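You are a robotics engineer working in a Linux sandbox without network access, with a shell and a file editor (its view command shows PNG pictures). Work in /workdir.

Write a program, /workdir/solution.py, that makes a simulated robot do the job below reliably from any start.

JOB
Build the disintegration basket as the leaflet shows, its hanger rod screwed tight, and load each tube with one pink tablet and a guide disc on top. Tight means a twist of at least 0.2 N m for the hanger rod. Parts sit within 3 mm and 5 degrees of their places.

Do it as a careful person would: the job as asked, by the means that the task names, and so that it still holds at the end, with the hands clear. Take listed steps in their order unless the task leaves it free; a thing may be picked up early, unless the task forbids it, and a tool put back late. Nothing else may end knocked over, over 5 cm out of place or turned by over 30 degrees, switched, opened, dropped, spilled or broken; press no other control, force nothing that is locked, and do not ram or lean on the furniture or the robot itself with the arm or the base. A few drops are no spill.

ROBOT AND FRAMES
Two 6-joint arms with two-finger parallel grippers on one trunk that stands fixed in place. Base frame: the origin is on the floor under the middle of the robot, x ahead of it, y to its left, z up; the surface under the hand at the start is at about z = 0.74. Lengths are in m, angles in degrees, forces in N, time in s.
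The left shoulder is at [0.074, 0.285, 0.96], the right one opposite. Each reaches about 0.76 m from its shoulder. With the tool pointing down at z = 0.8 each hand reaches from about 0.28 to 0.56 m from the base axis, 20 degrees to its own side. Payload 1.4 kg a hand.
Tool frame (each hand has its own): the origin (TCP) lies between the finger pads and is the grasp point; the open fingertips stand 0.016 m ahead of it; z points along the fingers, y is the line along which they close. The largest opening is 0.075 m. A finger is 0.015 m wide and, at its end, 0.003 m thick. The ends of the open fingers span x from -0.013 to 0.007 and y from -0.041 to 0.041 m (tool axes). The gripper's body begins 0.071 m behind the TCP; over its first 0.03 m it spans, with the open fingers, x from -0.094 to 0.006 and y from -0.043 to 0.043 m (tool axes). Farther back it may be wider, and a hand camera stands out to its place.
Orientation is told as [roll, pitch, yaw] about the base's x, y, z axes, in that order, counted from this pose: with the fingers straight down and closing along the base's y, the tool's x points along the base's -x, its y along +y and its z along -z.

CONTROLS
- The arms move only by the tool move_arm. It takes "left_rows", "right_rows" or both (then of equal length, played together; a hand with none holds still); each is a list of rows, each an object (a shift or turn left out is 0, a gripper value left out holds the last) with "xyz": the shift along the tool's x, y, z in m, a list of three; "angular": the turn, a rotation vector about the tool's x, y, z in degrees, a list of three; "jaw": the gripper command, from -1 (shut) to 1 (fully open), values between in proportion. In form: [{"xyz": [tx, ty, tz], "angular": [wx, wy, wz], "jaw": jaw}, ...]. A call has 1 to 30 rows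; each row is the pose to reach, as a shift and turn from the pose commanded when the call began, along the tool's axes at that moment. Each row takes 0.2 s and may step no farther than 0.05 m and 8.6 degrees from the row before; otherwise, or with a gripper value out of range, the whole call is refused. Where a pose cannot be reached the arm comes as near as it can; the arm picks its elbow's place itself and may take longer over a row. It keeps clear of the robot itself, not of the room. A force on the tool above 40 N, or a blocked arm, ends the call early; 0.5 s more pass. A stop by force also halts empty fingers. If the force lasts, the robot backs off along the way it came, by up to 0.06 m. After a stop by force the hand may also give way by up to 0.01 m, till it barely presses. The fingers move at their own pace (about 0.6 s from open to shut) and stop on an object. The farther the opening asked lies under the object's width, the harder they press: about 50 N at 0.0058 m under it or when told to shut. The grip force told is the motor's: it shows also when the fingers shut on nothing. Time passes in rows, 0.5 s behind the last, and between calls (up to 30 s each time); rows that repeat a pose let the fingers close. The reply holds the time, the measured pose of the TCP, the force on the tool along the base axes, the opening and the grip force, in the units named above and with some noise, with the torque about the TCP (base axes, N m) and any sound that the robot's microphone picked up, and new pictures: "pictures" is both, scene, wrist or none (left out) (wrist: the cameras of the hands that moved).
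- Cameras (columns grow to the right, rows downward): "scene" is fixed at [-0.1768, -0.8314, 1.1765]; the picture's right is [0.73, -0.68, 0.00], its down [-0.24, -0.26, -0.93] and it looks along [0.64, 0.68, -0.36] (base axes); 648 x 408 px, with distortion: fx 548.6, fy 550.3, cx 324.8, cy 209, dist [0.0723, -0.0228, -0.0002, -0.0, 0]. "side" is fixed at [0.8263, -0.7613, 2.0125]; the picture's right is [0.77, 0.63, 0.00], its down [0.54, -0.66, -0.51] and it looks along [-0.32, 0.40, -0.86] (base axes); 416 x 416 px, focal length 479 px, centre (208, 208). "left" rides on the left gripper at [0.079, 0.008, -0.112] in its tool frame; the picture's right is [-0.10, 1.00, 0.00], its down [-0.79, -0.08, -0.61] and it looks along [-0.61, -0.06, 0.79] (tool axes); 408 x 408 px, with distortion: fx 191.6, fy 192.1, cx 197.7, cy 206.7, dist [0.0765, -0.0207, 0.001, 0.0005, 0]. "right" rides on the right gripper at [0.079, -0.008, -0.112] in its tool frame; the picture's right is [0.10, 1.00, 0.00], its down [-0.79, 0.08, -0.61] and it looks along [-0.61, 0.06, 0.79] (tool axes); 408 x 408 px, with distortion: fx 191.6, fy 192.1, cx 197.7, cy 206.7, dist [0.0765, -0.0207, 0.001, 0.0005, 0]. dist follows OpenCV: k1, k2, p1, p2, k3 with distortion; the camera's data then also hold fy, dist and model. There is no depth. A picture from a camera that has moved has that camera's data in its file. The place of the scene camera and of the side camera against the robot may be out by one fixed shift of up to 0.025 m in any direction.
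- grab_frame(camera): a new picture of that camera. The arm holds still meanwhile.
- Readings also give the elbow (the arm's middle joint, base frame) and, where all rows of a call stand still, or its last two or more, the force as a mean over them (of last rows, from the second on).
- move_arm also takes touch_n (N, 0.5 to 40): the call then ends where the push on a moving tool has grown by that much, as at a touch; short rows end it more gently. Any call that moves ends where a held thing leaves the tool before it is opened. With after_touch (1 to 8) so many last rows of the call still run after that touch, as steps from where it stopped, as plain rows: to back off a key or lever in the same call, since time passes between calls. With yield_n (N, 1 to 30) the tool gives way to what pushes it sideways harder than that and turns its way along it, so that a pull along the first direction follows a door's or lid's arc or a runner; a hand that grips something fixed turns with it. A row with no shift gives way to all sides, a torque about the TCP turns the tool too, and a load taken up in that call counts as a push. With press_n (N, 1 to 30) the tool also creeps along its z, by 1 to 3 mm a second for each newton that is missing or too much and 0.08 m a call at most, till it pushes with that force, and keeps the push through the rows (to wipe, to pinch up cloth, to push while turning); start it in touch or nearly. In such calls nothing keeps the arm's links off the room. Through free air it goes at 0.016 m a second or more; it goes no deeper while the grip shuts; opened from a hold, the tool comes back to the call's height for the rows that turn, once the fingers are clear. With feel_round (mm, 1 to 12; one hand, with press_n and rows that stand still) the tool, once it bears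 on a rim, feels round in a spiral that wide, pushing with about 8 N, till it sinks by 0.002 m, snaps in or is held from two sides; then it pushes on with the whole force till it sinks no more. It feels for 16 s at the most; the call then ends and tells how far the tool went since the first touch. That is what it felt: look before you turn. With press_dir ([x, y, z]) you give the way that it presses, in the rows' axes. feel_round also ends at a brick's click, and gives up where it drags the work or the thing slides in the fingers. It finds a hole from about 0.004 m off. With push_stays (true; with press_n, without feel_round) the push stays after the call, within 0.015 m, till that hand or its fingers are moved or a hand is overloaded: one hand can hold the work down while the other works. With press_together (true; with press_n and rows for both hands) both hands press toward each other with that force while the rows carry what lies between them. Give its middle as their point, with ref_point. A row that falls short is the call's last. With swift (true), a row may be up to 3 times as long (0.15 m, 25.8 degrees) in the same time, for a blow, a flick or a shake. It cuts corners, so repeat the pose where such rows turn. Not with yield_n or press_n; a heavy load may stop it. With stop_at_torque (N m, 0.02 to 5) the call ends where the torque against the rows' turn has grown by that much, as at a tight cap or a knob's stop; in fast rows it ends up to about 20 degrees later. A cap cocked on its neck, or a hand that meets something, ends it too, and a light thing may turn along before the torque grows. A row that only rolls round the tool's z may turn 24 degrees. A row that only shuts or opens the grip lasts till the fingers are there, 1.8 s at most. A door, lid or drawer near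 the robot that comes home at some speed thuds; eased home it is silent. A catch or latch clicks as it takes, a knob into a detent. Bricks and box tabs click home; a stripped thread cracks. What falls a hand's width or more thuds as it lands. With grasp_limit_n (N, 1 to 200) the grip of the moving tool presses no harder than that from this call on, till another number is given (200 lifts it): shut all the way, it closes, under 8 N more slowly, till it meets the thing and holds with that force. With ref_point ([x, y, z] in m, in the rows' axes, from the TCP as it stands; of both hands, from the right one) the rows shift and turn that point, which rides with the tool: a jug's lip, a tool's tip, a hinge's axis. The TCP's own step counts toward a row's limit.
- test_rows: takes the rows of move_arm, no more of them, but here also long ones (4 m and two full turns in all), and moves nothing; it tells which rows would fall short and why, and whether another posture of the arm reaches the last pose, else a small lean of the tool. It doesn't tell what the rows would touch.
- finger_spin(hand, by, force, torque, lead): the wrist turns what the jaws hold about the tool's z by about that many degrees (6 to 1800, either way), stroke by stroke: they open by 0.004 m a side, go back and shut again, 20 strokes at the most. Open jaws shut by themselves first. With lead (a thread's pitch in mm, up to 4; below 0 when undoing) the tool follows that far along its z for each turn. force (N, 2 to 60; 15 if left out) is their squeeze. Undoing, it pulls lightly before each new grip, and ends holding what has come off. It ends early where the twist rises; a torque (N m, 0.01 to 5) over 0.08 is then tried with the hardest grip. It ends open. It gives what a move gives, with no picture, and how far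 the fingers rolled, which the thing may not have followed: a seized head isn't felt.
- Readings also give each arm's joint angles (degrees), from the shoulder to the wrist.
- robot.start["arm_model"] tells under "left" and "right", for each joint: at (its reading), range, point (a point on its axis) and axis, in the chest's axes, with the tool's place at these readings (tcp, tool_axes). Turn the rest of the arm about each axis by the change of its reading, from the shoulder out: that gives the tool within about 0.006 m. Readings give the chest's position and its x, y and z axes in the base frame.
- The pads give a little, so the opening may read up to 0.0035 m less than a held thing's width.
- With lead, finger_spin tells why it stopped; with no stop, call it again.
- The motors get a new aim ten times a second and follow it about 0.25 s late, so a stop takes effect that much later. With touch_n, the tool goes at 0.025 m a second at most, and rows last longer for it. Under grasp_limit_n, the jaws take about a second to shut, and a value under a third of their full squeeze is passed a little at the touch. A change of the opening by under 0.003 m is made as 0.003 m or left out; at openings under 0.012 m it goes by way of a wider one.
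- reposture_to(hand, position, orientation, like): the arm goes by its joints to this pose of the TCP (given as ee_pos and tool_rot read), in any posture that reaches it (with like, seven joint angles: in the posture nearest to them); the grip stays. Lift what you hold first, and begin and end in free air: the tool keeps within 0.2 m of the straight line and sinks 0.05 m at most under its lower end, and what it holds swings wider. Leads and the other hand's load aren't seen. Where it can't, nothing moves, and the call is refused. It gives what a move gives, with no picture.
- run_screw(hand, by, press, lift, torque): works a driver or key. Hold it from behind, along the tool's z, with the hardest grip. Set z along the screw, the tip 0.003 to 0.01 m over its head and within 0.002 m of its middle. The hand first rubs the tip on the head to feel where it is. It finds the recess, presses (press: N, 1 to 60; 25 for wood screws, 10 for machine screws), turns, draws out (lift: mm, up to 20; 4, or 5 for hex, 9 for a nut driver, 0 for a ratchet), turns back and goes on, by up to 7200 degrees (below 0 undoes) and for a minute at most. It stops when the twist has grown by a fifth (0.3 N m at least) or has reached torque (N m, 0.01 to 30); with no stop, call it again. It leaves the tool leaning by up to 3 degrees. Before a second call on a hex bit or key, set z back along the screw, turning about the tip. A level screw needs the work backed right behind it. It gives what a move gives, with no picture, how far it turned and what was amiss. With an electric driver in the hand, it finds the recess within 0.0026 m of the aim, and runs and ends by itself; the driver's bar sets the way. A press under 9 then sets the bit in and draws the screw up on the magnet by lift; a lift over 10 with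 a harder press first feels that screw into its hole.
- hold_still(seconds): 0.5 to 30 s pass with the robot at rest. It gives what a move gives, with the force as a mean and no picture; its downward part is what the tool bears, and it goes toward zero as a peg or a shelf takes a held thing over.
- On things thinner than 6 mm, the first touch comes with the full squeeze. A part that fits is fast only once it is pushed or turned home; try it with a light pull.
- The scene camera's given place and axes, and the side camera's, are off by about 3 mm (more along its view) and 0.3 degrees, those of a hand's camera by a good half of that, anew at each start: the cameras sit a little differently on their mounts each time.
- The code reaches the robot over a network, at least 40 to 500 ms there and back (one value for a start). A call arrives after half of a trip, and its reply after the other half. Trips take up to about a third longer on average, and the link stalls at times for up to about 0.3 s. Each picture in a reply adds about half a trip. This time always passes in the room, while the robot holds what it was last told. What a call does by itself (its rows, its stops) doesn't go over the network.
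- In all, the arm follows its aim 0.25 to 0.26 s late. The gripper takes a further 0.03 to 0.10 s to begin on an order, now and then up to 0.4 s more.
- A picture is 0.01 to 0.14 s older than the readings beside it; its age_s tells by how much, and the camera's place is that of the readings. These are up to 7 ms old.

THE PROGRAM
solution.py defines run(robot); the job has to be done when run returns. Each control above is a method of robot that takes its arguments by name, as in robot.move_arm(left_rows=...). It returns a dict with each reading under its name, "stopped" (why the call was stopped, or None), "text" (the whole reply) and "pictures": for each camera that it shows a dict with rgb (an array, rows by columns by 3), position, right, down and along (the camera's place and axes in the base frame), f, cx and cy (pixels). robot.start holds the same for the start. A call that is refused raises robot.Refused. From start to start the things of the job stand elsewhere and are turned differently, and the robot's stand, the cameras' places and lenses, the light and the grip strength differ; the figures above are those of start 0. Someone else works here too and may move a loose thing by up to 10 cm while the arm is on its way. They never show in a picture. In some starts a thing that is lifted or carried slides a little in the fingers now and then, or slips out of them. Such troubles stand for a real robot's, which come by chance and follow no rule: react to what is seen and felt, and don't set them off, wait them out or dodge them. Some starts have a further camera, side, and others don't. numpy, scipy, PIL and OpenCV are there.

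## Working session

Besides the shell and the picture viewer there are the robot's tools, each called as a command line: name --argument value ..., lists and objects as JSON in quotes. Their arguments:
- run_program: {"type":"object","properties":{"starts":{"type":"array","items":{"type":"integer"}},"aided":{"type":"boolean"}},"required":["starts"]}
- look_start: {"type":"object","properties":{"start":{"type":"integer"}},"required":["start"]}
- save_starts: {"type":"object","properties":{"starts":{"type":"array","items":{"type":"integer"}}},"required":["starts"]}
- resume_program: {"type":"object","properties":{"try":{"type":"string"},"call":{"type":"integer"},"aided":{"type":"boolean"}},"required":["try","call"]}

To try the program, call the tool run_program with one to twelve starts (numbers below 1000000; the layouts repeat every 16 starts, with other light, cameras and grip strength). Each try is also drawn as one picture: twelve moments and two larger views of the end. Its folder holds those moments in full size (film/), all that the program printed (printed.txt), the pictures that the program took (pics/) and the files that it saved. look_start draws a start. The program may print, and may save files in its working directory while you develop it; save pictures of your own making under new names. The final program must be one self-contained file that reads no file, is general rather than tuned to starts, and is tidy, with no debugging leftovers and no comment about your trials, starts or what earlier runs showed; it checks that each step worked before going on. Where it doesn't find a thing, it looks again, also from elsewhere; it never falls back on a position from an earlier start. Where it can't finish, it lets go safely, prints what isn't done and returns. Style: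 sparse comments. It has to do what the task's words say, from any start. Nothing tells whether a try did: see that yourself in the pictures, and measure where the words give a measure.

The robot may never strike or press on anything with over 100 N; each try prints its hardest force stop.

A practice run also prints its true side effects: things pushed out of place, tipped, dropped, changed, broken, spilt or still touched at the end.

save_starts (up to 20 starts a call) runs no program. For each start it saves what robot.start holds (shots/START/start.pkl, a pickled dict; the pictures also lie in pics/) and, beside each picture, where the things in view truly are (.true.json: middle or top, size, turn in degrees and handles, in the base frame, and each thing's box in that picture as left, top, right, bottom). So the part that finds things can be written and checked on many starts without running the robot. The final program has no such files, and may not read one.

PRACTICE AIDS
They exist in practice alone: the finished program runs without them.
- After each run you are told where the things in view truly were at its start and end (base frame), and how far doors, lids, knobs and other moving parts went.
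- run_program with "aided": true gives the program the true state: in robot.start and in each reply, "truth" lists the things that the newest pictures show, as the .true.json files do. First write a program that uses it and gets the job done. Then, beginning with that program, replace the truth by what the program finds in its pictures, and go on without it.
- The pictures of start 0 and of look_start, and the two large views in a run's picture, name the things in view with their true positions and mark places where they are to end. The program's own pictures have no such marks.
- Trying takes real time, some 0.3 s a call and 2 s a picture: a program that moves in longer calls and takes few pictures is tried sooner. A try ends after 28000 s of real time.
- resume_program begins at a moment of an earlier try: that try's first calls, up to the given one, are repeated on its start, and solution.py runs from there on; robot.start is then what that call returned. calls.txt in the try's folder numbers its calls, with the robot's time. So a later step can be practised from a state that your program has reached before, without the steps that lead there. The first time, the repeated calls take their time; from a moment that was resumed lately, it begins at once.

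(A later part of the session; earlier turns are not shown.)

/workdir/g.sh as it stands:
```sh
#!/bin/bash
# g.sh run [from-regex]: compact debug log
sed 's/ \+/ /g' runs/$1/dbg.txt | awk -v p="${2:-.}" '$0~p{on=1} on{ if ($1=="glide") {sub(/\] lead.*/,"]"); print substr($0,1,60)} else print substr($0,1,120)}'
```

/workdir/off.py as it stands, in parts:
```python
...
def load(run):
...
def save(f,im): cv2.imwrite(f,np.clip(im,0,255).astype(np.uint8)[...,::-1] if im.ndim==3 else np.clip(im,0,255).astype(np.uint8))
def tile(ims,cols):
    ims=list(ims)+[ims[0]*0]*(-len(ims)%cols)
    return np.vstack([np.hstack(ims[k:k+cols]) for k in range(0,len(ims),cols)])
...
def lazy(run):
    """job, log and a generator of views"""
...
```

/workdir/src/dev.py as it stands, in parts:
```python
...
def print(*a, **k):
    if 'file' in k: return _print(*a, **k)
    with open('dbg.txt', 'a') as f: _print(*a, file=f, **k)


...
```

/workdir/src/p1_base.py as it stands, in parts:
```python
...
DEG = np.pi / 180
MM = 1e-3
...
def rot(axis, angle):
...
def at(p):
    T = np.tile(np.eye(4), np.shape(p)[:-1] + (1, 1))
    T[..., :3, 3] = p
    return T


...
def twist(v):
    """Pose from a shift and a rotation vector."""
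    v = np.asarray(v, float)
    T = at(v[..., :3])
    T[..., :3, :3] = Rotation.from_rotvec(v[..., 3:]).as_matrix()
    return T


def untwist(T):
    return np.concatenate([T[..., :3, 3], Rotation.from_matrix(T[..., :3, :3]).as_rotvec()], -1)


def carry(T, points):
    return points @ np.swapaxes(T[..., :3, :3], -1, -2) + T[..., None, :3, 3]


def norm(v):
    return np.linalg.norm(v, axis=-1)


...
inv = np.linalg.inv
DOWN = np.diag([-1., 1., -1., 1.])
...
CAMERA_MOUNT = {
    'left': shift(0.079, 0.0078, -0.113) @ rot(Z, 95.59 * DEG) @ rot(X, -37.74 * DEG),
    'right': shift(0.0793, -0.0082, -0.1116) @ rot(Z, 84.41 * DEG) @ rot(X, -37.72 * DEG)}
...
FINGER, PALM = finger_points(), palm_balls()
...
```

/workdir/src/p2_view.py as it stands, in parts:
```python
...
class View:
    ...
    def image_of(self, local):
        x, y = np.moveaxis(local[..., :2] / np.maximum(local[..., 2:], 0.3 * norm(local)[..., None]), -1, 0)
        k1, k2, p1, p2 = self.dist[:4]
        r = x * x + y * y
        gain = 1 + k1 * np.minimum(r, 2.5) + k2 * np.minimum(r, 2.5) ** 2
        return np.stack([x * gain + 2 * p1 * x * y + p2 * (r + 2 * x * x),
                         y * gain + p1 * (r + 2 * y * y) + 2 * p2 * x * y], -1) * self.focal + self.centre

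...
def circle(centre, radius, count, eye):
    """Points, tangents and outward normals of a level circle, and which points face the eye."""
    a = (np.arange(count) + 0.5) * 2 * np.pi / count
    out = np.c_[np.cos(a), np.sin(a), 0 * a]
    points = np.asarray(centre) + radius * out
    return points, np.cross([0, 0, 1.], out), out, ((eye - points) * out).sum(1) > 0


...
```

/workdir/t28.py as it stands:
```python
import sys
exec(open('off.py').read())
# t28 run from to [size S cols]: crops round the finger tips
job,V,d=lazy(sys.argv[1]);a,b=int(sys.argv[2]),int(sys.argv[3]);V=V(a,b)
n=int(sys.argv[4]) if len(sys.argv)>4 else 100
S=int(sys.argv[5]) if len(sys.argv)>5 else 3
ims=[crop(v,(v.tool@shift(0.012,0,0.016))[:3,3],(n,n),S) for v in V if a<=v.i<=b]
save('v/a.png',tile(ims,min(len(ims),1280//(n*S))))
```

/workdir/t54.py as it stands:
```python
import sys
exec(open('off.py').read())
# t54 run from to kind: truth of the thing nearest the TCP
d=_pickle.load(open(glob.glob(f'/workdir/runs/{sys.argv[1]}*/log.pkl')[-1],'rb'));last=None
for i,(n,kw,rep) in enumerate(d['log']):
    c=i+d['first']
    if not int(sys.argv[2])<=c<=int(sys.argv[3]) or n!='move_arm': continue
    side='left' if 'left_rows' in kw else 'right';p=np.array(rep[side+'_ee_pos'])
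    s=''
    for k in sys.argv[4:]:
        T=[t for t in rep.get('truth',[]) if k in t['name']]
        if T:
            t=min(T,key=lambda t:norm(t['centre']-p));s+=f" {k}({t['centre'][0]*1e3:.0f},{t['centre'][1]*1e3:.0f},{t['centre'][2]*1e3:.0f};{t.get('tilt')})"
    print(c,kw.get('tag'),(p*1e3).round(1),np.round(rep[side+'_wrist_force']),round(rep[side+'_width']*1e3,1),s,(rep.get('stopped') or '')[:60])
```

View /workdir/v/a.png

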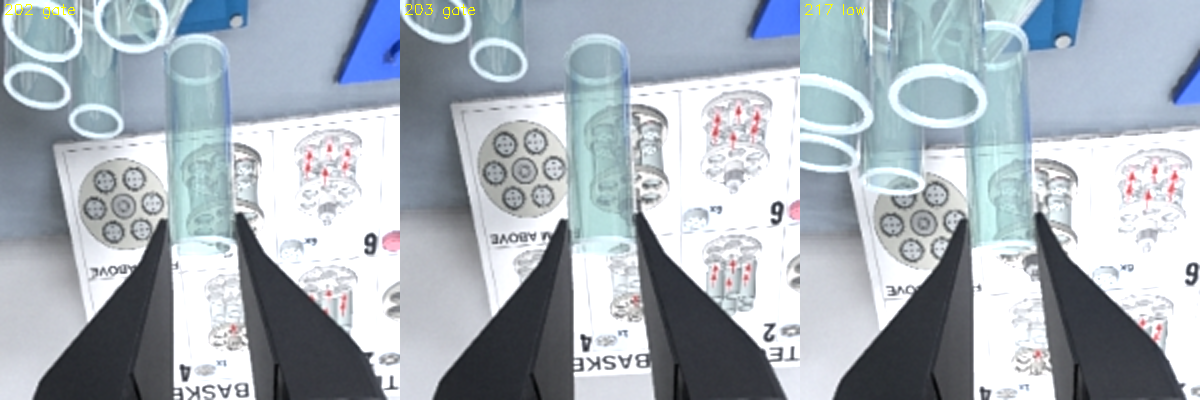

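```bash
cd /workdir && cat > t67.py <<'E'
import sys
exec(open('off.py').read())
# t67 run [from to]: measured minus integrated command
d=_pickle.load(open(glob.glob(f'/workdir/runs/{sys.argv[1]}*/log.pkl')[-1],'rb'))
lo,hi=(int(sys.argv[2]),int(sys.argv[3])) if len(sys.argv)>3 else (0,0)
def pose(rep,s):
    r,p,y=np.array(rep[s+'_tool_rot'])*DEG
    return at(np.array(rep[s+'_ee_pos']))@rot(Z,y)@rot(Y,p)@rot(X,r)@DOWN
cmd={s:pose(d['log'][0][2],s) for s in('left','right')};big=[];E=[]
for i,(n,kw,rep) in enumerate(d['log']):
    c=i+d['first']
    if n!='move_arm': continue
    s='left' if 'left_rows' in kw else 'right';r=kw[s+'_rows'][-1]
    before=cmd[s];cmd[s]=cmd[s]@twist(np.r_[r['xyz'],np.array(r['angular'])*DEG])
    flag=rep['stopped'] or next((k for k in rep if 'out of reach' in k),None)
    if flag: cmd[s]=pose(rep,s)
    e=(pose(rep,s)-cmd[s])[:3,3]*1e3;E.append(e)
    if lo<=c<=hi or (not hi and (norm(e)>17 or flag)): print(c,s,kw.get('tag'),len(kw[s+'_rows']),'cmd',(cmd[s][:3,3]*1e3).round(),'moved',((cmd[s]-before)[:3,3]*1e3).round(),'err',e.round(),np.round(rep[s+'_wrist_force']),(flag or '')[:50])
E=np.array(E);print(np.quantile(norm(E),[.5,.9,.99]),E.mean(0))
E
python t67.py 034_start39 186 204; python t67.py 034_start39 782 801;for r in 034_start41 034_start53 032_start36; do python t67.py $r | tail -8; done
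```

```text
186 left low 5 cmd [479. 163. 862.] moved [ 0.  0. 39.] err [-2. -1. -5.] [ 0. -0. -1.] 
188 left hover 13 cmd [616. 124. 849.] moved [137. -39. -14.] err [0. 2. 2.] [2. 0. 0.] 
189 left hover 3 cmd [615. 122. 836.] moved [ -0.  -2. -13.] err [1. 1. 5.] [0. 0. 2.] 
190 left hover 3 cmd [616. 125. 823.] moved [  0.   3. -12.] err [-0. -1.  4.] [0. 0. 1.] 
191 left hover 2 cmd [616. 127. 817.] moved [ 1.  2. -7.] err [-0. -2.  3.] [ 0. -1.  1.] 
193 left at 7 cmd [617. 128. 816.] moved [ 1.  1. -1.] err [ 1. -2.  6.] [ 1. -1.  0.] 
194 left at 7 cmd [616. 128. 814.] moved [-1.  0. -2.] err [0. 0. 4.] [ 0. -0.  1.] 
195 left at 8 cmd [616. 125. 814.] moved [-1. -3.  1.] err [1. 1. 5.] [0. 0. 0.] 
196 left at 2 cmd [615. 123. 811.] moved [-1. -2. -3.] err [2. 2. 5.] [1. 1. 1.] 
197 left at 2 cmd [614. 122. 809.] moved [-1. -1. -2.] err [1. 1. 3.] [ 6. -1.  0.] 
198 left at 3 cmd [615. 124. 808.] moved [ 1.  3. -1.] err [-0. -1.  3.] [-0. -0.  1.] 
200 left at 6 cmd [615. 124. 808.] moved [-0. -0.  0.] err [-0. -1.  2.] [ 2. -0.  2.] 
201 left at 5 cmd [614. 123. 847.] moved [-1. -1. 39.] err [-3.  1. -7.] [-2.  0. -2.] 
202 left gate 13 cmd [497. 176. 921.] moved [-117.   53.   74.] err [ -7.   4. -10.] [-3.  2. -4.] 
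203 left gate 5 cmd [503. 172. 931.] moved [ 6. -4. 11.] err [-1.  2. -3.] [ 1. -0.  1.] 
204 left low 5 cmd [499. 173. 893.] moved [ -4.   1. -39.] err [-1.  0.  2.] [-1. -0.  1.] 
[ 3.15  5.72 41.22] [0.17 0.45 0.42]
782 right hover 20 cmd [ 424. -313. 1003.] moved [   6. -522.  160.] err [ 0.  2. -2.] [9. 0. 4.] 
783 right hover 13 cmd [ 244. -402.  996.] moved [-181.  -89.   -6.] err [1. 0. 0.] [ 2. -0.  1.] 
784 left hover 20 cmd [578.  29. 789.] moved [ 365. -367. -213.] err [ 0. -2. 16.] [-10.   6.   1.] 
785 left hover 3 cmd [575.  23. 789.] moved [-3. -6.  0.] err [-1.  3.  1.] [-2.  2. -1.] 
786 left hover 3 cmd [581.  18. 778.] moved [  6.  -5. -11.] err [-5.  3. -9.] [ 8. -5. -1.] 
787 left hover 2 cmd [585.  19. 775.] moved [ 4.  1. -3.] err [ 4. -3. 13.] [-17.  10.   1.] 
788 left hover 4 cmd [579.  25. 754.] moved [ -6.   5. -21.] err [-0. -1. -1.] [ 7. -4. -0.] 
790 left at 8 cmd [581.  24. 760.] moved [ 2. -1.  7.] err [-0. -1.  3.] [0. 0. 0.] 
791 left at 2 cmd [581.  23. 756.] moved [ 0. -0. -4.] err [-0. -1.  4.] [-1.  0.  1.] 
792 left at 2 cmd [581.  23. 753.] moved [-0. -0. -3.] err [-0. -1.  3.] [-1. -0.  0.] 
793 left at 3 cmd [581.  23. 746.] moved [-0. -0. -7.] err [ 1. -1.  5.] [-2.  0.  1.] 
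795 left at 6 cmd [581.  23. 746.] moved [ 0. -0.  0.] err [ 3. -2.  5.] [ 7. -4.  1.] 
796 left at 6 cmd [584.  23. 791.] moved [ 3. -0. 45.] err [-0. -1. -0.] [ 8. -4.  0.] 
797 left gate 12 cmd [501. 175. 895.] moved [-82. 153. 104.] err [17. -5. 20.] [-7.  2.  2.] 
798 left gate 5 cmd [483. 181. 877.] moved [-19.   5. -18.] err [ 0.  1. -1.] [0. 0. 0.] 
799 left low 5 cmd [486. 180. 911.] moved [ 3. -1. 34.] err [-0.  1. -3.] [-2.  1. -2.] 
800 left gate 12 cmd [335. 369. 794.] moved [-151.  189. -117.] err [ 0.  1. -0.] [ 0.  0. -1.] 
801 left gate 5 cmd [364. 360. 792.] moved [29. -9. -2.] err [-1.  2.  2.] [-1.  0. -0.] 
[ 3.15  5.72 41.22] [0.17 0.45 0.42]
528 right knob 19 cmd [ 497. -105.  885.] moved [-2. -2. -0.] err [0. 0. 0.] [-2.  0. -1.] stopped in row 8 (right hand): the torque grew by 
[3.05 6.24 9.81] [-0.36 -0.07  1.07]
648 right knob 19 cmd [548. -65. 878.] moved [1. 3. 0.] err [0. 0. 0.] [-2. -1. -1.] stopped in row 7 (right hand): the torque grew by 
739 right at 3 cmd [ 345. -406.  754.] moved [-1.  0. -2.] err [0. 0. 0.] [-1. -0. -0.] stopped in row 3 (right hand): the force on the to
1856 left hover 20 cmd [ 534. -148.  938.] moved [ 1.  3. 74.] err [0. 0. 0.] [ 1. -0. -1.] left hand out of reach, approached as far as the a
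2531 left hover 3 cmd [ 379. -178.  794.] moved [ 1. -2. 16.] err [ -6.   6. -15.] [-1.  0. -2.] 
[ 3.73  7.11 11.99] [0.29 1.35 1.22]
294 left at 3 cmd [650.  45. 906.] moved [ 2.  1. 16.] err [ -6.   3. -20.] [ 0.  0. -2.] 
295 left at 3 cmd [650.  46. 921.] moved [-1.  1. 16.] err [ -7.   3. -17.] [-8.  3. -4.] 
406 left knob 19 cmd [499. 239. 879.] moved [-3. -2. -0.] err [0. 0. 0.] [ 1. -0.  0.] stopped in row 8 (left hand): the torque grew by t
[2.76 5.42 8.42] [-0.4  -0.55  0.91]
```

```bash
cd /workdir && ./g.sh 034_start53 "call 1239" | head -24 | cut -c1-100;  python t54.py 034_start53 1243 1260 disc | cut -c1-110; ./g.sh 034_start53 "call 1103" | head -20 | cut -c1-100; python t28.py 034_start53 1240 1300 80 4
```

```text
DISC 0 [ 371.67 -177.16 744.76] ('left', 10.0, True, 40, 40) call 1239
 go left 3 -0.0007 [ 369. -172. 797.] [-57. 48. 84. 7. 2. 2.]
 sight disc 1.0 28 [-0.39 1.44 -0.37]
 glide [ 0.04 -1.63 -0.05 -0.66 -0.04 -0.04]
 glide [-0.69 -0.44 -0.07 -0.62 -0.1 -0.22]
 glide [-0.59 0.27 -0.89 -0.62 -0.09 -0.27]
 glide [-1.37 1.82 -5.57 -0.27 0.11 -0.16]
 glide [ 2.17 -2.5 5.61 -0.87 -0.05 -0.4 ]
 top 0.012021550094875818
 glide [-0.94 2.41 -8.06 0.29 0.72 -0.35]
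 sight disc 0.93 26 [-0.52 -0.14 -0.4 ]
 glide [ 1.43 0.11 1.14 -0.38 0.22 -0.33]
 glide [ 1.91 -0.34 4.08 -0.72 0.01 -0.1 ]
 glide [-0.64 -0.11 -1.9 -0.21 0.13 -0.17]
 glide [-0.06 -0.76 1.2 -0.17 0.07 -0.2 ]
 glide [-0.94 0.67 1.02 -0.17 0.07 -0.17]
 glide [-0.65 0.31 -1.15 0.08 0.22 -0.2 ]
 glide [ 0.54 -0.52 0.4 -0.17 0.07 -0.2 ]
 tips 6.57669835137883 [ 0.54 -0.52 0.4 ]
 width 0.0 18.6
 glide [-1.65 3.69 -8.81 0.76 0.44 0.11]
SETBACK the disc was missed call 1260
DUMP 1260
 glide [-1.13 3.14 -9.28 0.5 0.31 -0.29]
1243 hover [ 364.1 -176.1  779.2] [-1.  1.  1.] 30.9  disc(522,-75,771;0) 
1244 hover [ 363.3 -174.6  778.7] [-1.  1. -0.] 30.9  disc(522,-75,771;0) 
1245 hover [ 364.2 -174.6  779. ] [-0. -1. -0.] 0.0  disc(522,-75,771;0) 
1246 hover [ 365.7 -177.   777. ] [ 0. -1.  1.] 0.0  disc(522,-75,771;0) 
1247 hover [ 363.8 -174.   779.1] [ 0.  0. -2.] 0.0  disc(522,-75,771;0) 
1248 hover [ 364.2 -173.9  779.8] [-0.  1. -1.] 30.9  disc(522,-75,771;0) 
1250 at [ 365.1 -176.7  781.2] [-1.  1. -0.] 30.9  disc(522,-75,771;0) 
1251 at [ 363.6 -178.4  780.2] [-0.  1.  1.] 30.9  disc(522,-75,771;0) 
1252 at [ 361.  -178.3  771.2] [-3.  4.  2.] 30.9  disc(522,-75,771;0) 
1253 at [ 363.2 -177.9  774.3] [ 1. -1.  0.] 30.9  disc(522,-75,771;0) 
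1254 at [ 362.9 -176.1  774.1] [-1.  1.  1.] 30.9  disc(522,-75,771;0) 
1255 at [ 363.5 -176.3  771.9] [-2.  4.  2.] 30.9  disc(522,-75,771;0) 
1256 at [ 364.7 -177.1  773.5] [-2.  3.  1.] 30.9  disc(522,-75,771;0) 
1258 at [ 364.6 -177.   773.3] [-1.  2.  0.] 0.0  disc(522,-75,771;0) 
1259 at [ 364.9 -177.4  773.3] [ 0. -0. -0.] 30.9  disc(522,-75,771;0) 
1260 at [ 363.4 -173.4  803.2] [ 0. -1. -1.] 30.9  disc(522,-75,771;0) 
DISC 4 [ 552.86 -217.09 758.77] ('right', 12.2, True, 40, 40) call 1103
 go right 3 -0.0017 [ 547. -218. 811.] [ 9. 36. 104. 0. -1. -1.]
 sight disc 0.93 26 [-2.54 -0.29 -0.4 ]
 glide [ 0.09 0.31 -0.02 0.02 -0.18 -0.11]
 glide [-0.16 -0.52 0.49 0.02 -0.17 -0.11]
 glide [ 0.25 -0.36 -1.92 -0.01 0.03 -0.02]
 glide [-0.4 -0.48 -6.2 -0.04 0.23 -0.05]
 glide [ 1.91 0.49 6.33 0.28 -0.43 -0.05]
 top 0.7326553371907347
 glide [-3.34 -0.58 -3.15 0.08 0.53 -0.13]
 sight disc 0.82 23 [-0.09 -0.21 -0.31]
 glide [-0.13 0.1 4.23 0.18 -0.21 -0.11]
 glide [ 0.57 0.13 1.36 0.18 -0.2 -0.16]
 glide [ 0.72 0.24 0.41 0.17 -0.2 -0.08]
 tips 7.219676475930105 [0.72 0.24 0.41]
 width 0.0 36.5
 glide [-2.62 -0.32 -7.19 -0.12 0.36 -0.07]
SETBACK the disc was missed call 1120
DUMP 1120
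 glide [-2.73 -0.14 -6.68 -0.07 0.57 -0. ]
```

View /workdir/v/a.png

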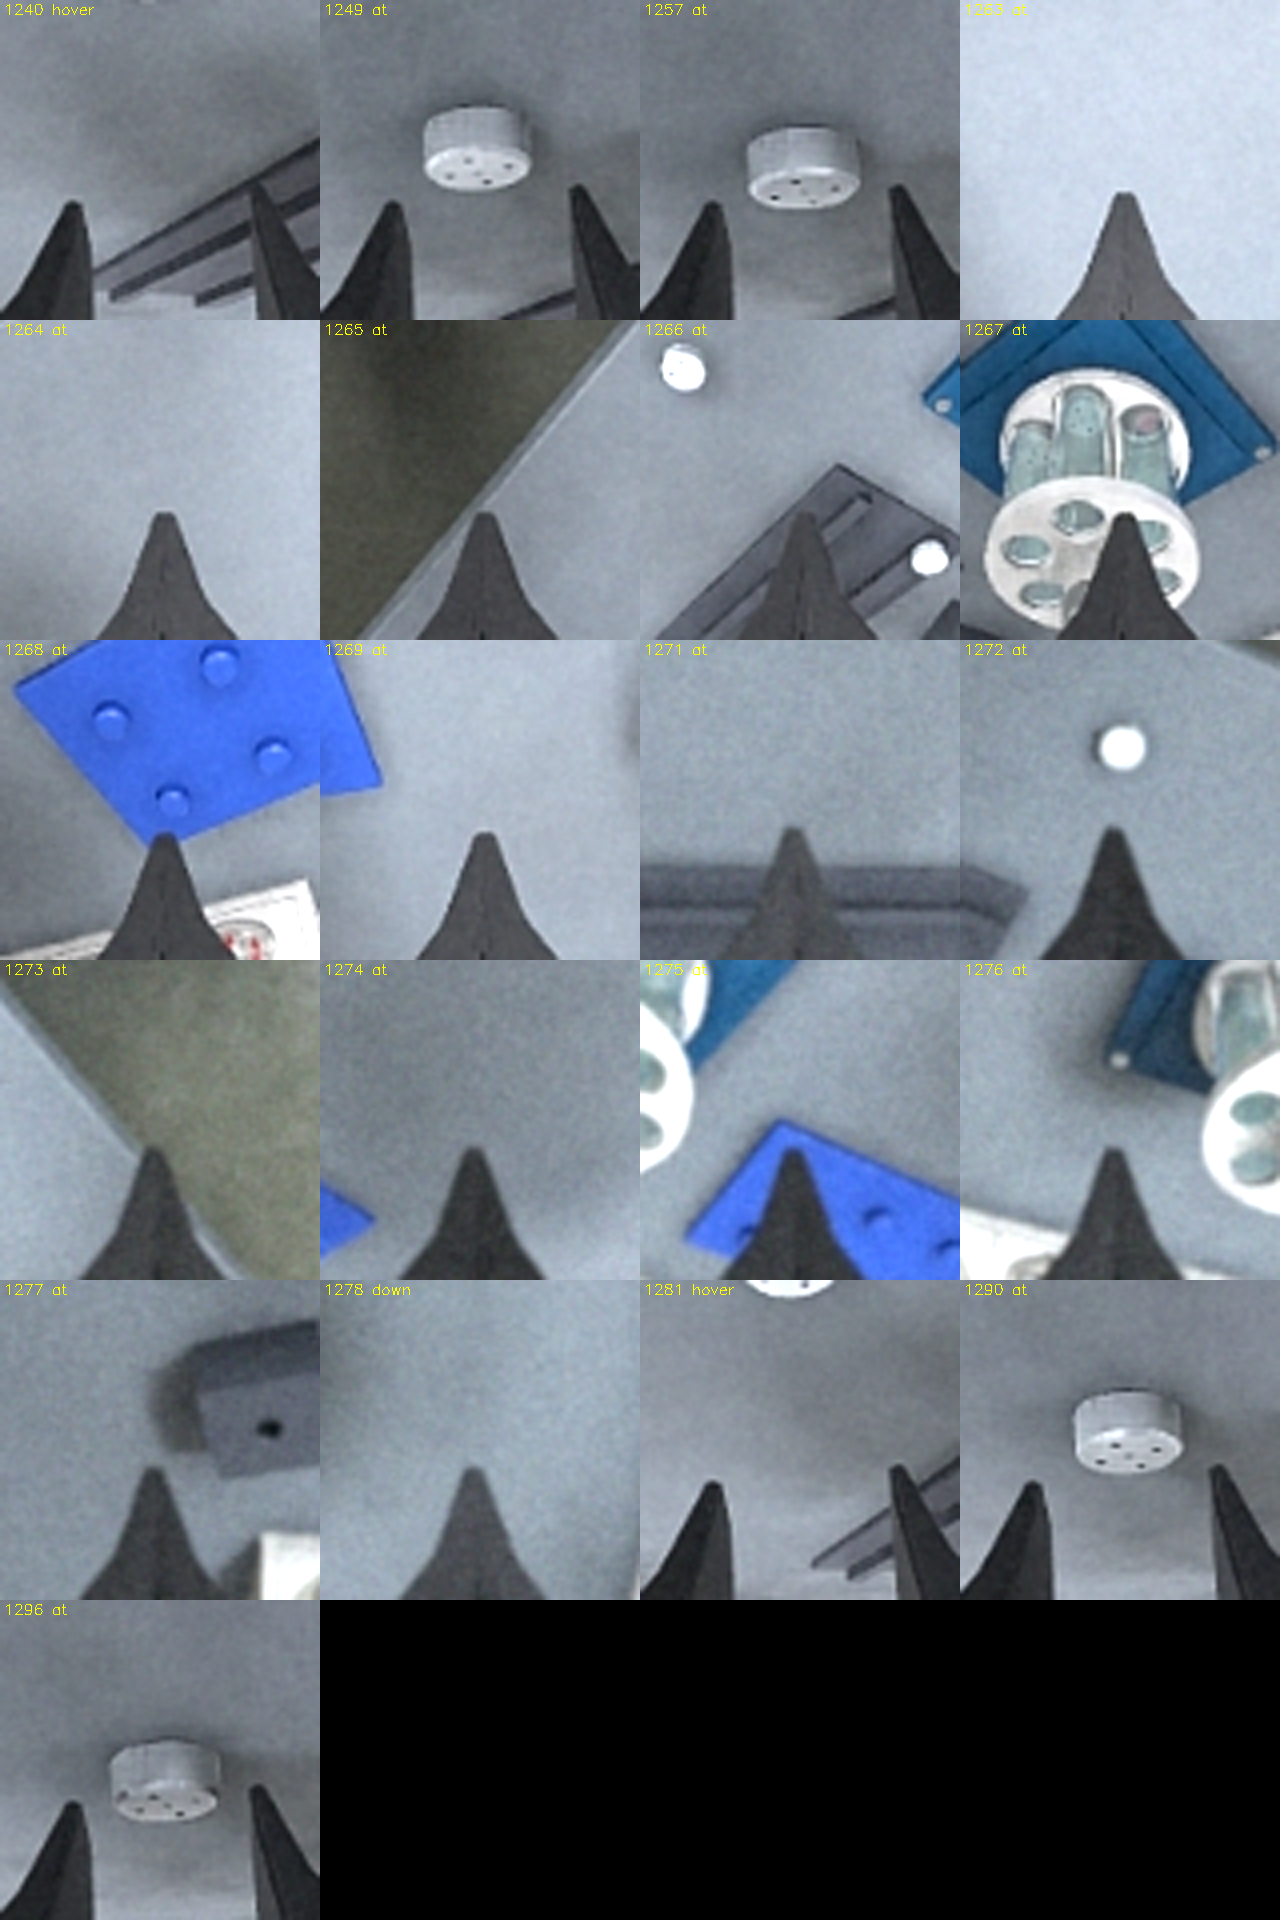

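```bash
cd /workdir && cat > t68.py <<'E'
import sys
exec(open('off.py').read())
ims=[]
for run in sys.argv[1:]:
    job,gen,d=lazy(run);V=list(gen(0,20))
    for a in job.arms:
        vs=[v for v in V if v.arm is a and v.opening<.001]
        tip=np.array([[7.5,0,16]])*MM
        u=vs[0].image_of(carry(inv(a.mount),tip))[0];u0=vs[0].image_of(carry(inv(CAMERA_MOUNT[a.side]),tip))[0]
        g=np.median([v.rgb.mean(2)/np.median(v.rgb.mean(2)[100:250]) for v in vs],0)
        c=u0.round();S=8
        im=cv2.resize(cv2.getRectSubPix(np.float32(g),(40,40),(c[0]+.5,c[1]+8.5)),None,fx=S,fy=S,interpolation=cv2.INTER_CUBIC)*180
        im=np.dstack([im]*3)
        P=FINGER[(FINGER[:,0]>.007)&(FINGER[:,1]>0)&(FINGER[:,2]>-.012)];P=np.vstack([P,P*[1,-1,1]])
        for M,col in((CAMERA_MOUNT[a.side],(0,255,0)),(a.mount,(255,0,0))):
            for q in (vs[0].image_of(carry(inv(M),P))-c-[0,8]+19+.5)*S: cv2.circle(im,tuple(q.round().astype(int).tolist()),2,col,-1)
        cv2.putText(im,run+' '+a.side,(3,14),0,.5,(255,255,0),1)
        ims.append(im);print(run,a.side,u-u0,untwist(inv(CAMERA_MOUNT[a.side])@a.mount)/([MM]*3+[DEG]*3))
save('v/a.png',tile(ims,4))
E
python t68.py 034_start53 034_start39 034_start41 032_start36 032_start37 030_start49
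```

```text
034_start53 left [-2.64 -1.89] [ 1.47  0.3   3.16 -0.25  0.18  0.07]
034_start53 right [1.25 1.66] [-0.88 -1.34  2.07  0.08 -0.02  0.02]
034_start39 left [ 1.67 -0.06] [-1.2  -0.59  2.87 -0.08 -0.03  0.01]
034_start39 right [-0.03  0.48] [-0.19  0.3  -3.82  0.05  0.06  0.07]
034_start41 left [-1.48  0.23] [ 1.4  -0.62 -0.29 -0.19 -0.09 -0.14]
034_start41 right [-1.44  1.25] [ 1.05 -0.57 -5.72 -0.15  0.02 -0.03]
032_start36 left [-0.95  1.19] [ 0.52 -0.94 -2.7  -0.16  0.08  0.04]
032_start36 right [-1.68 -0.3 ] [ 0.97 -0.03  0.42 -0.08  0.11  0.06]
032_start37 left [-1.96 -1.93] [ 1.43  0.87  0.11 -0.22  0.03 -0.04]
032_start37 right [ 0.14 -3.39] [ 0.25  2.3  -2.92 -0.27 -0.13 -0.12]
030_start49 left [ 0.22 -1.21] [ 0.1   0.6  -0.37 -0.14 -0.09 -0.07]
030_start49 right [-0.74  0.31] [ 0.04 -0.64 -1.43 -0.23  0.18  0.15]
```

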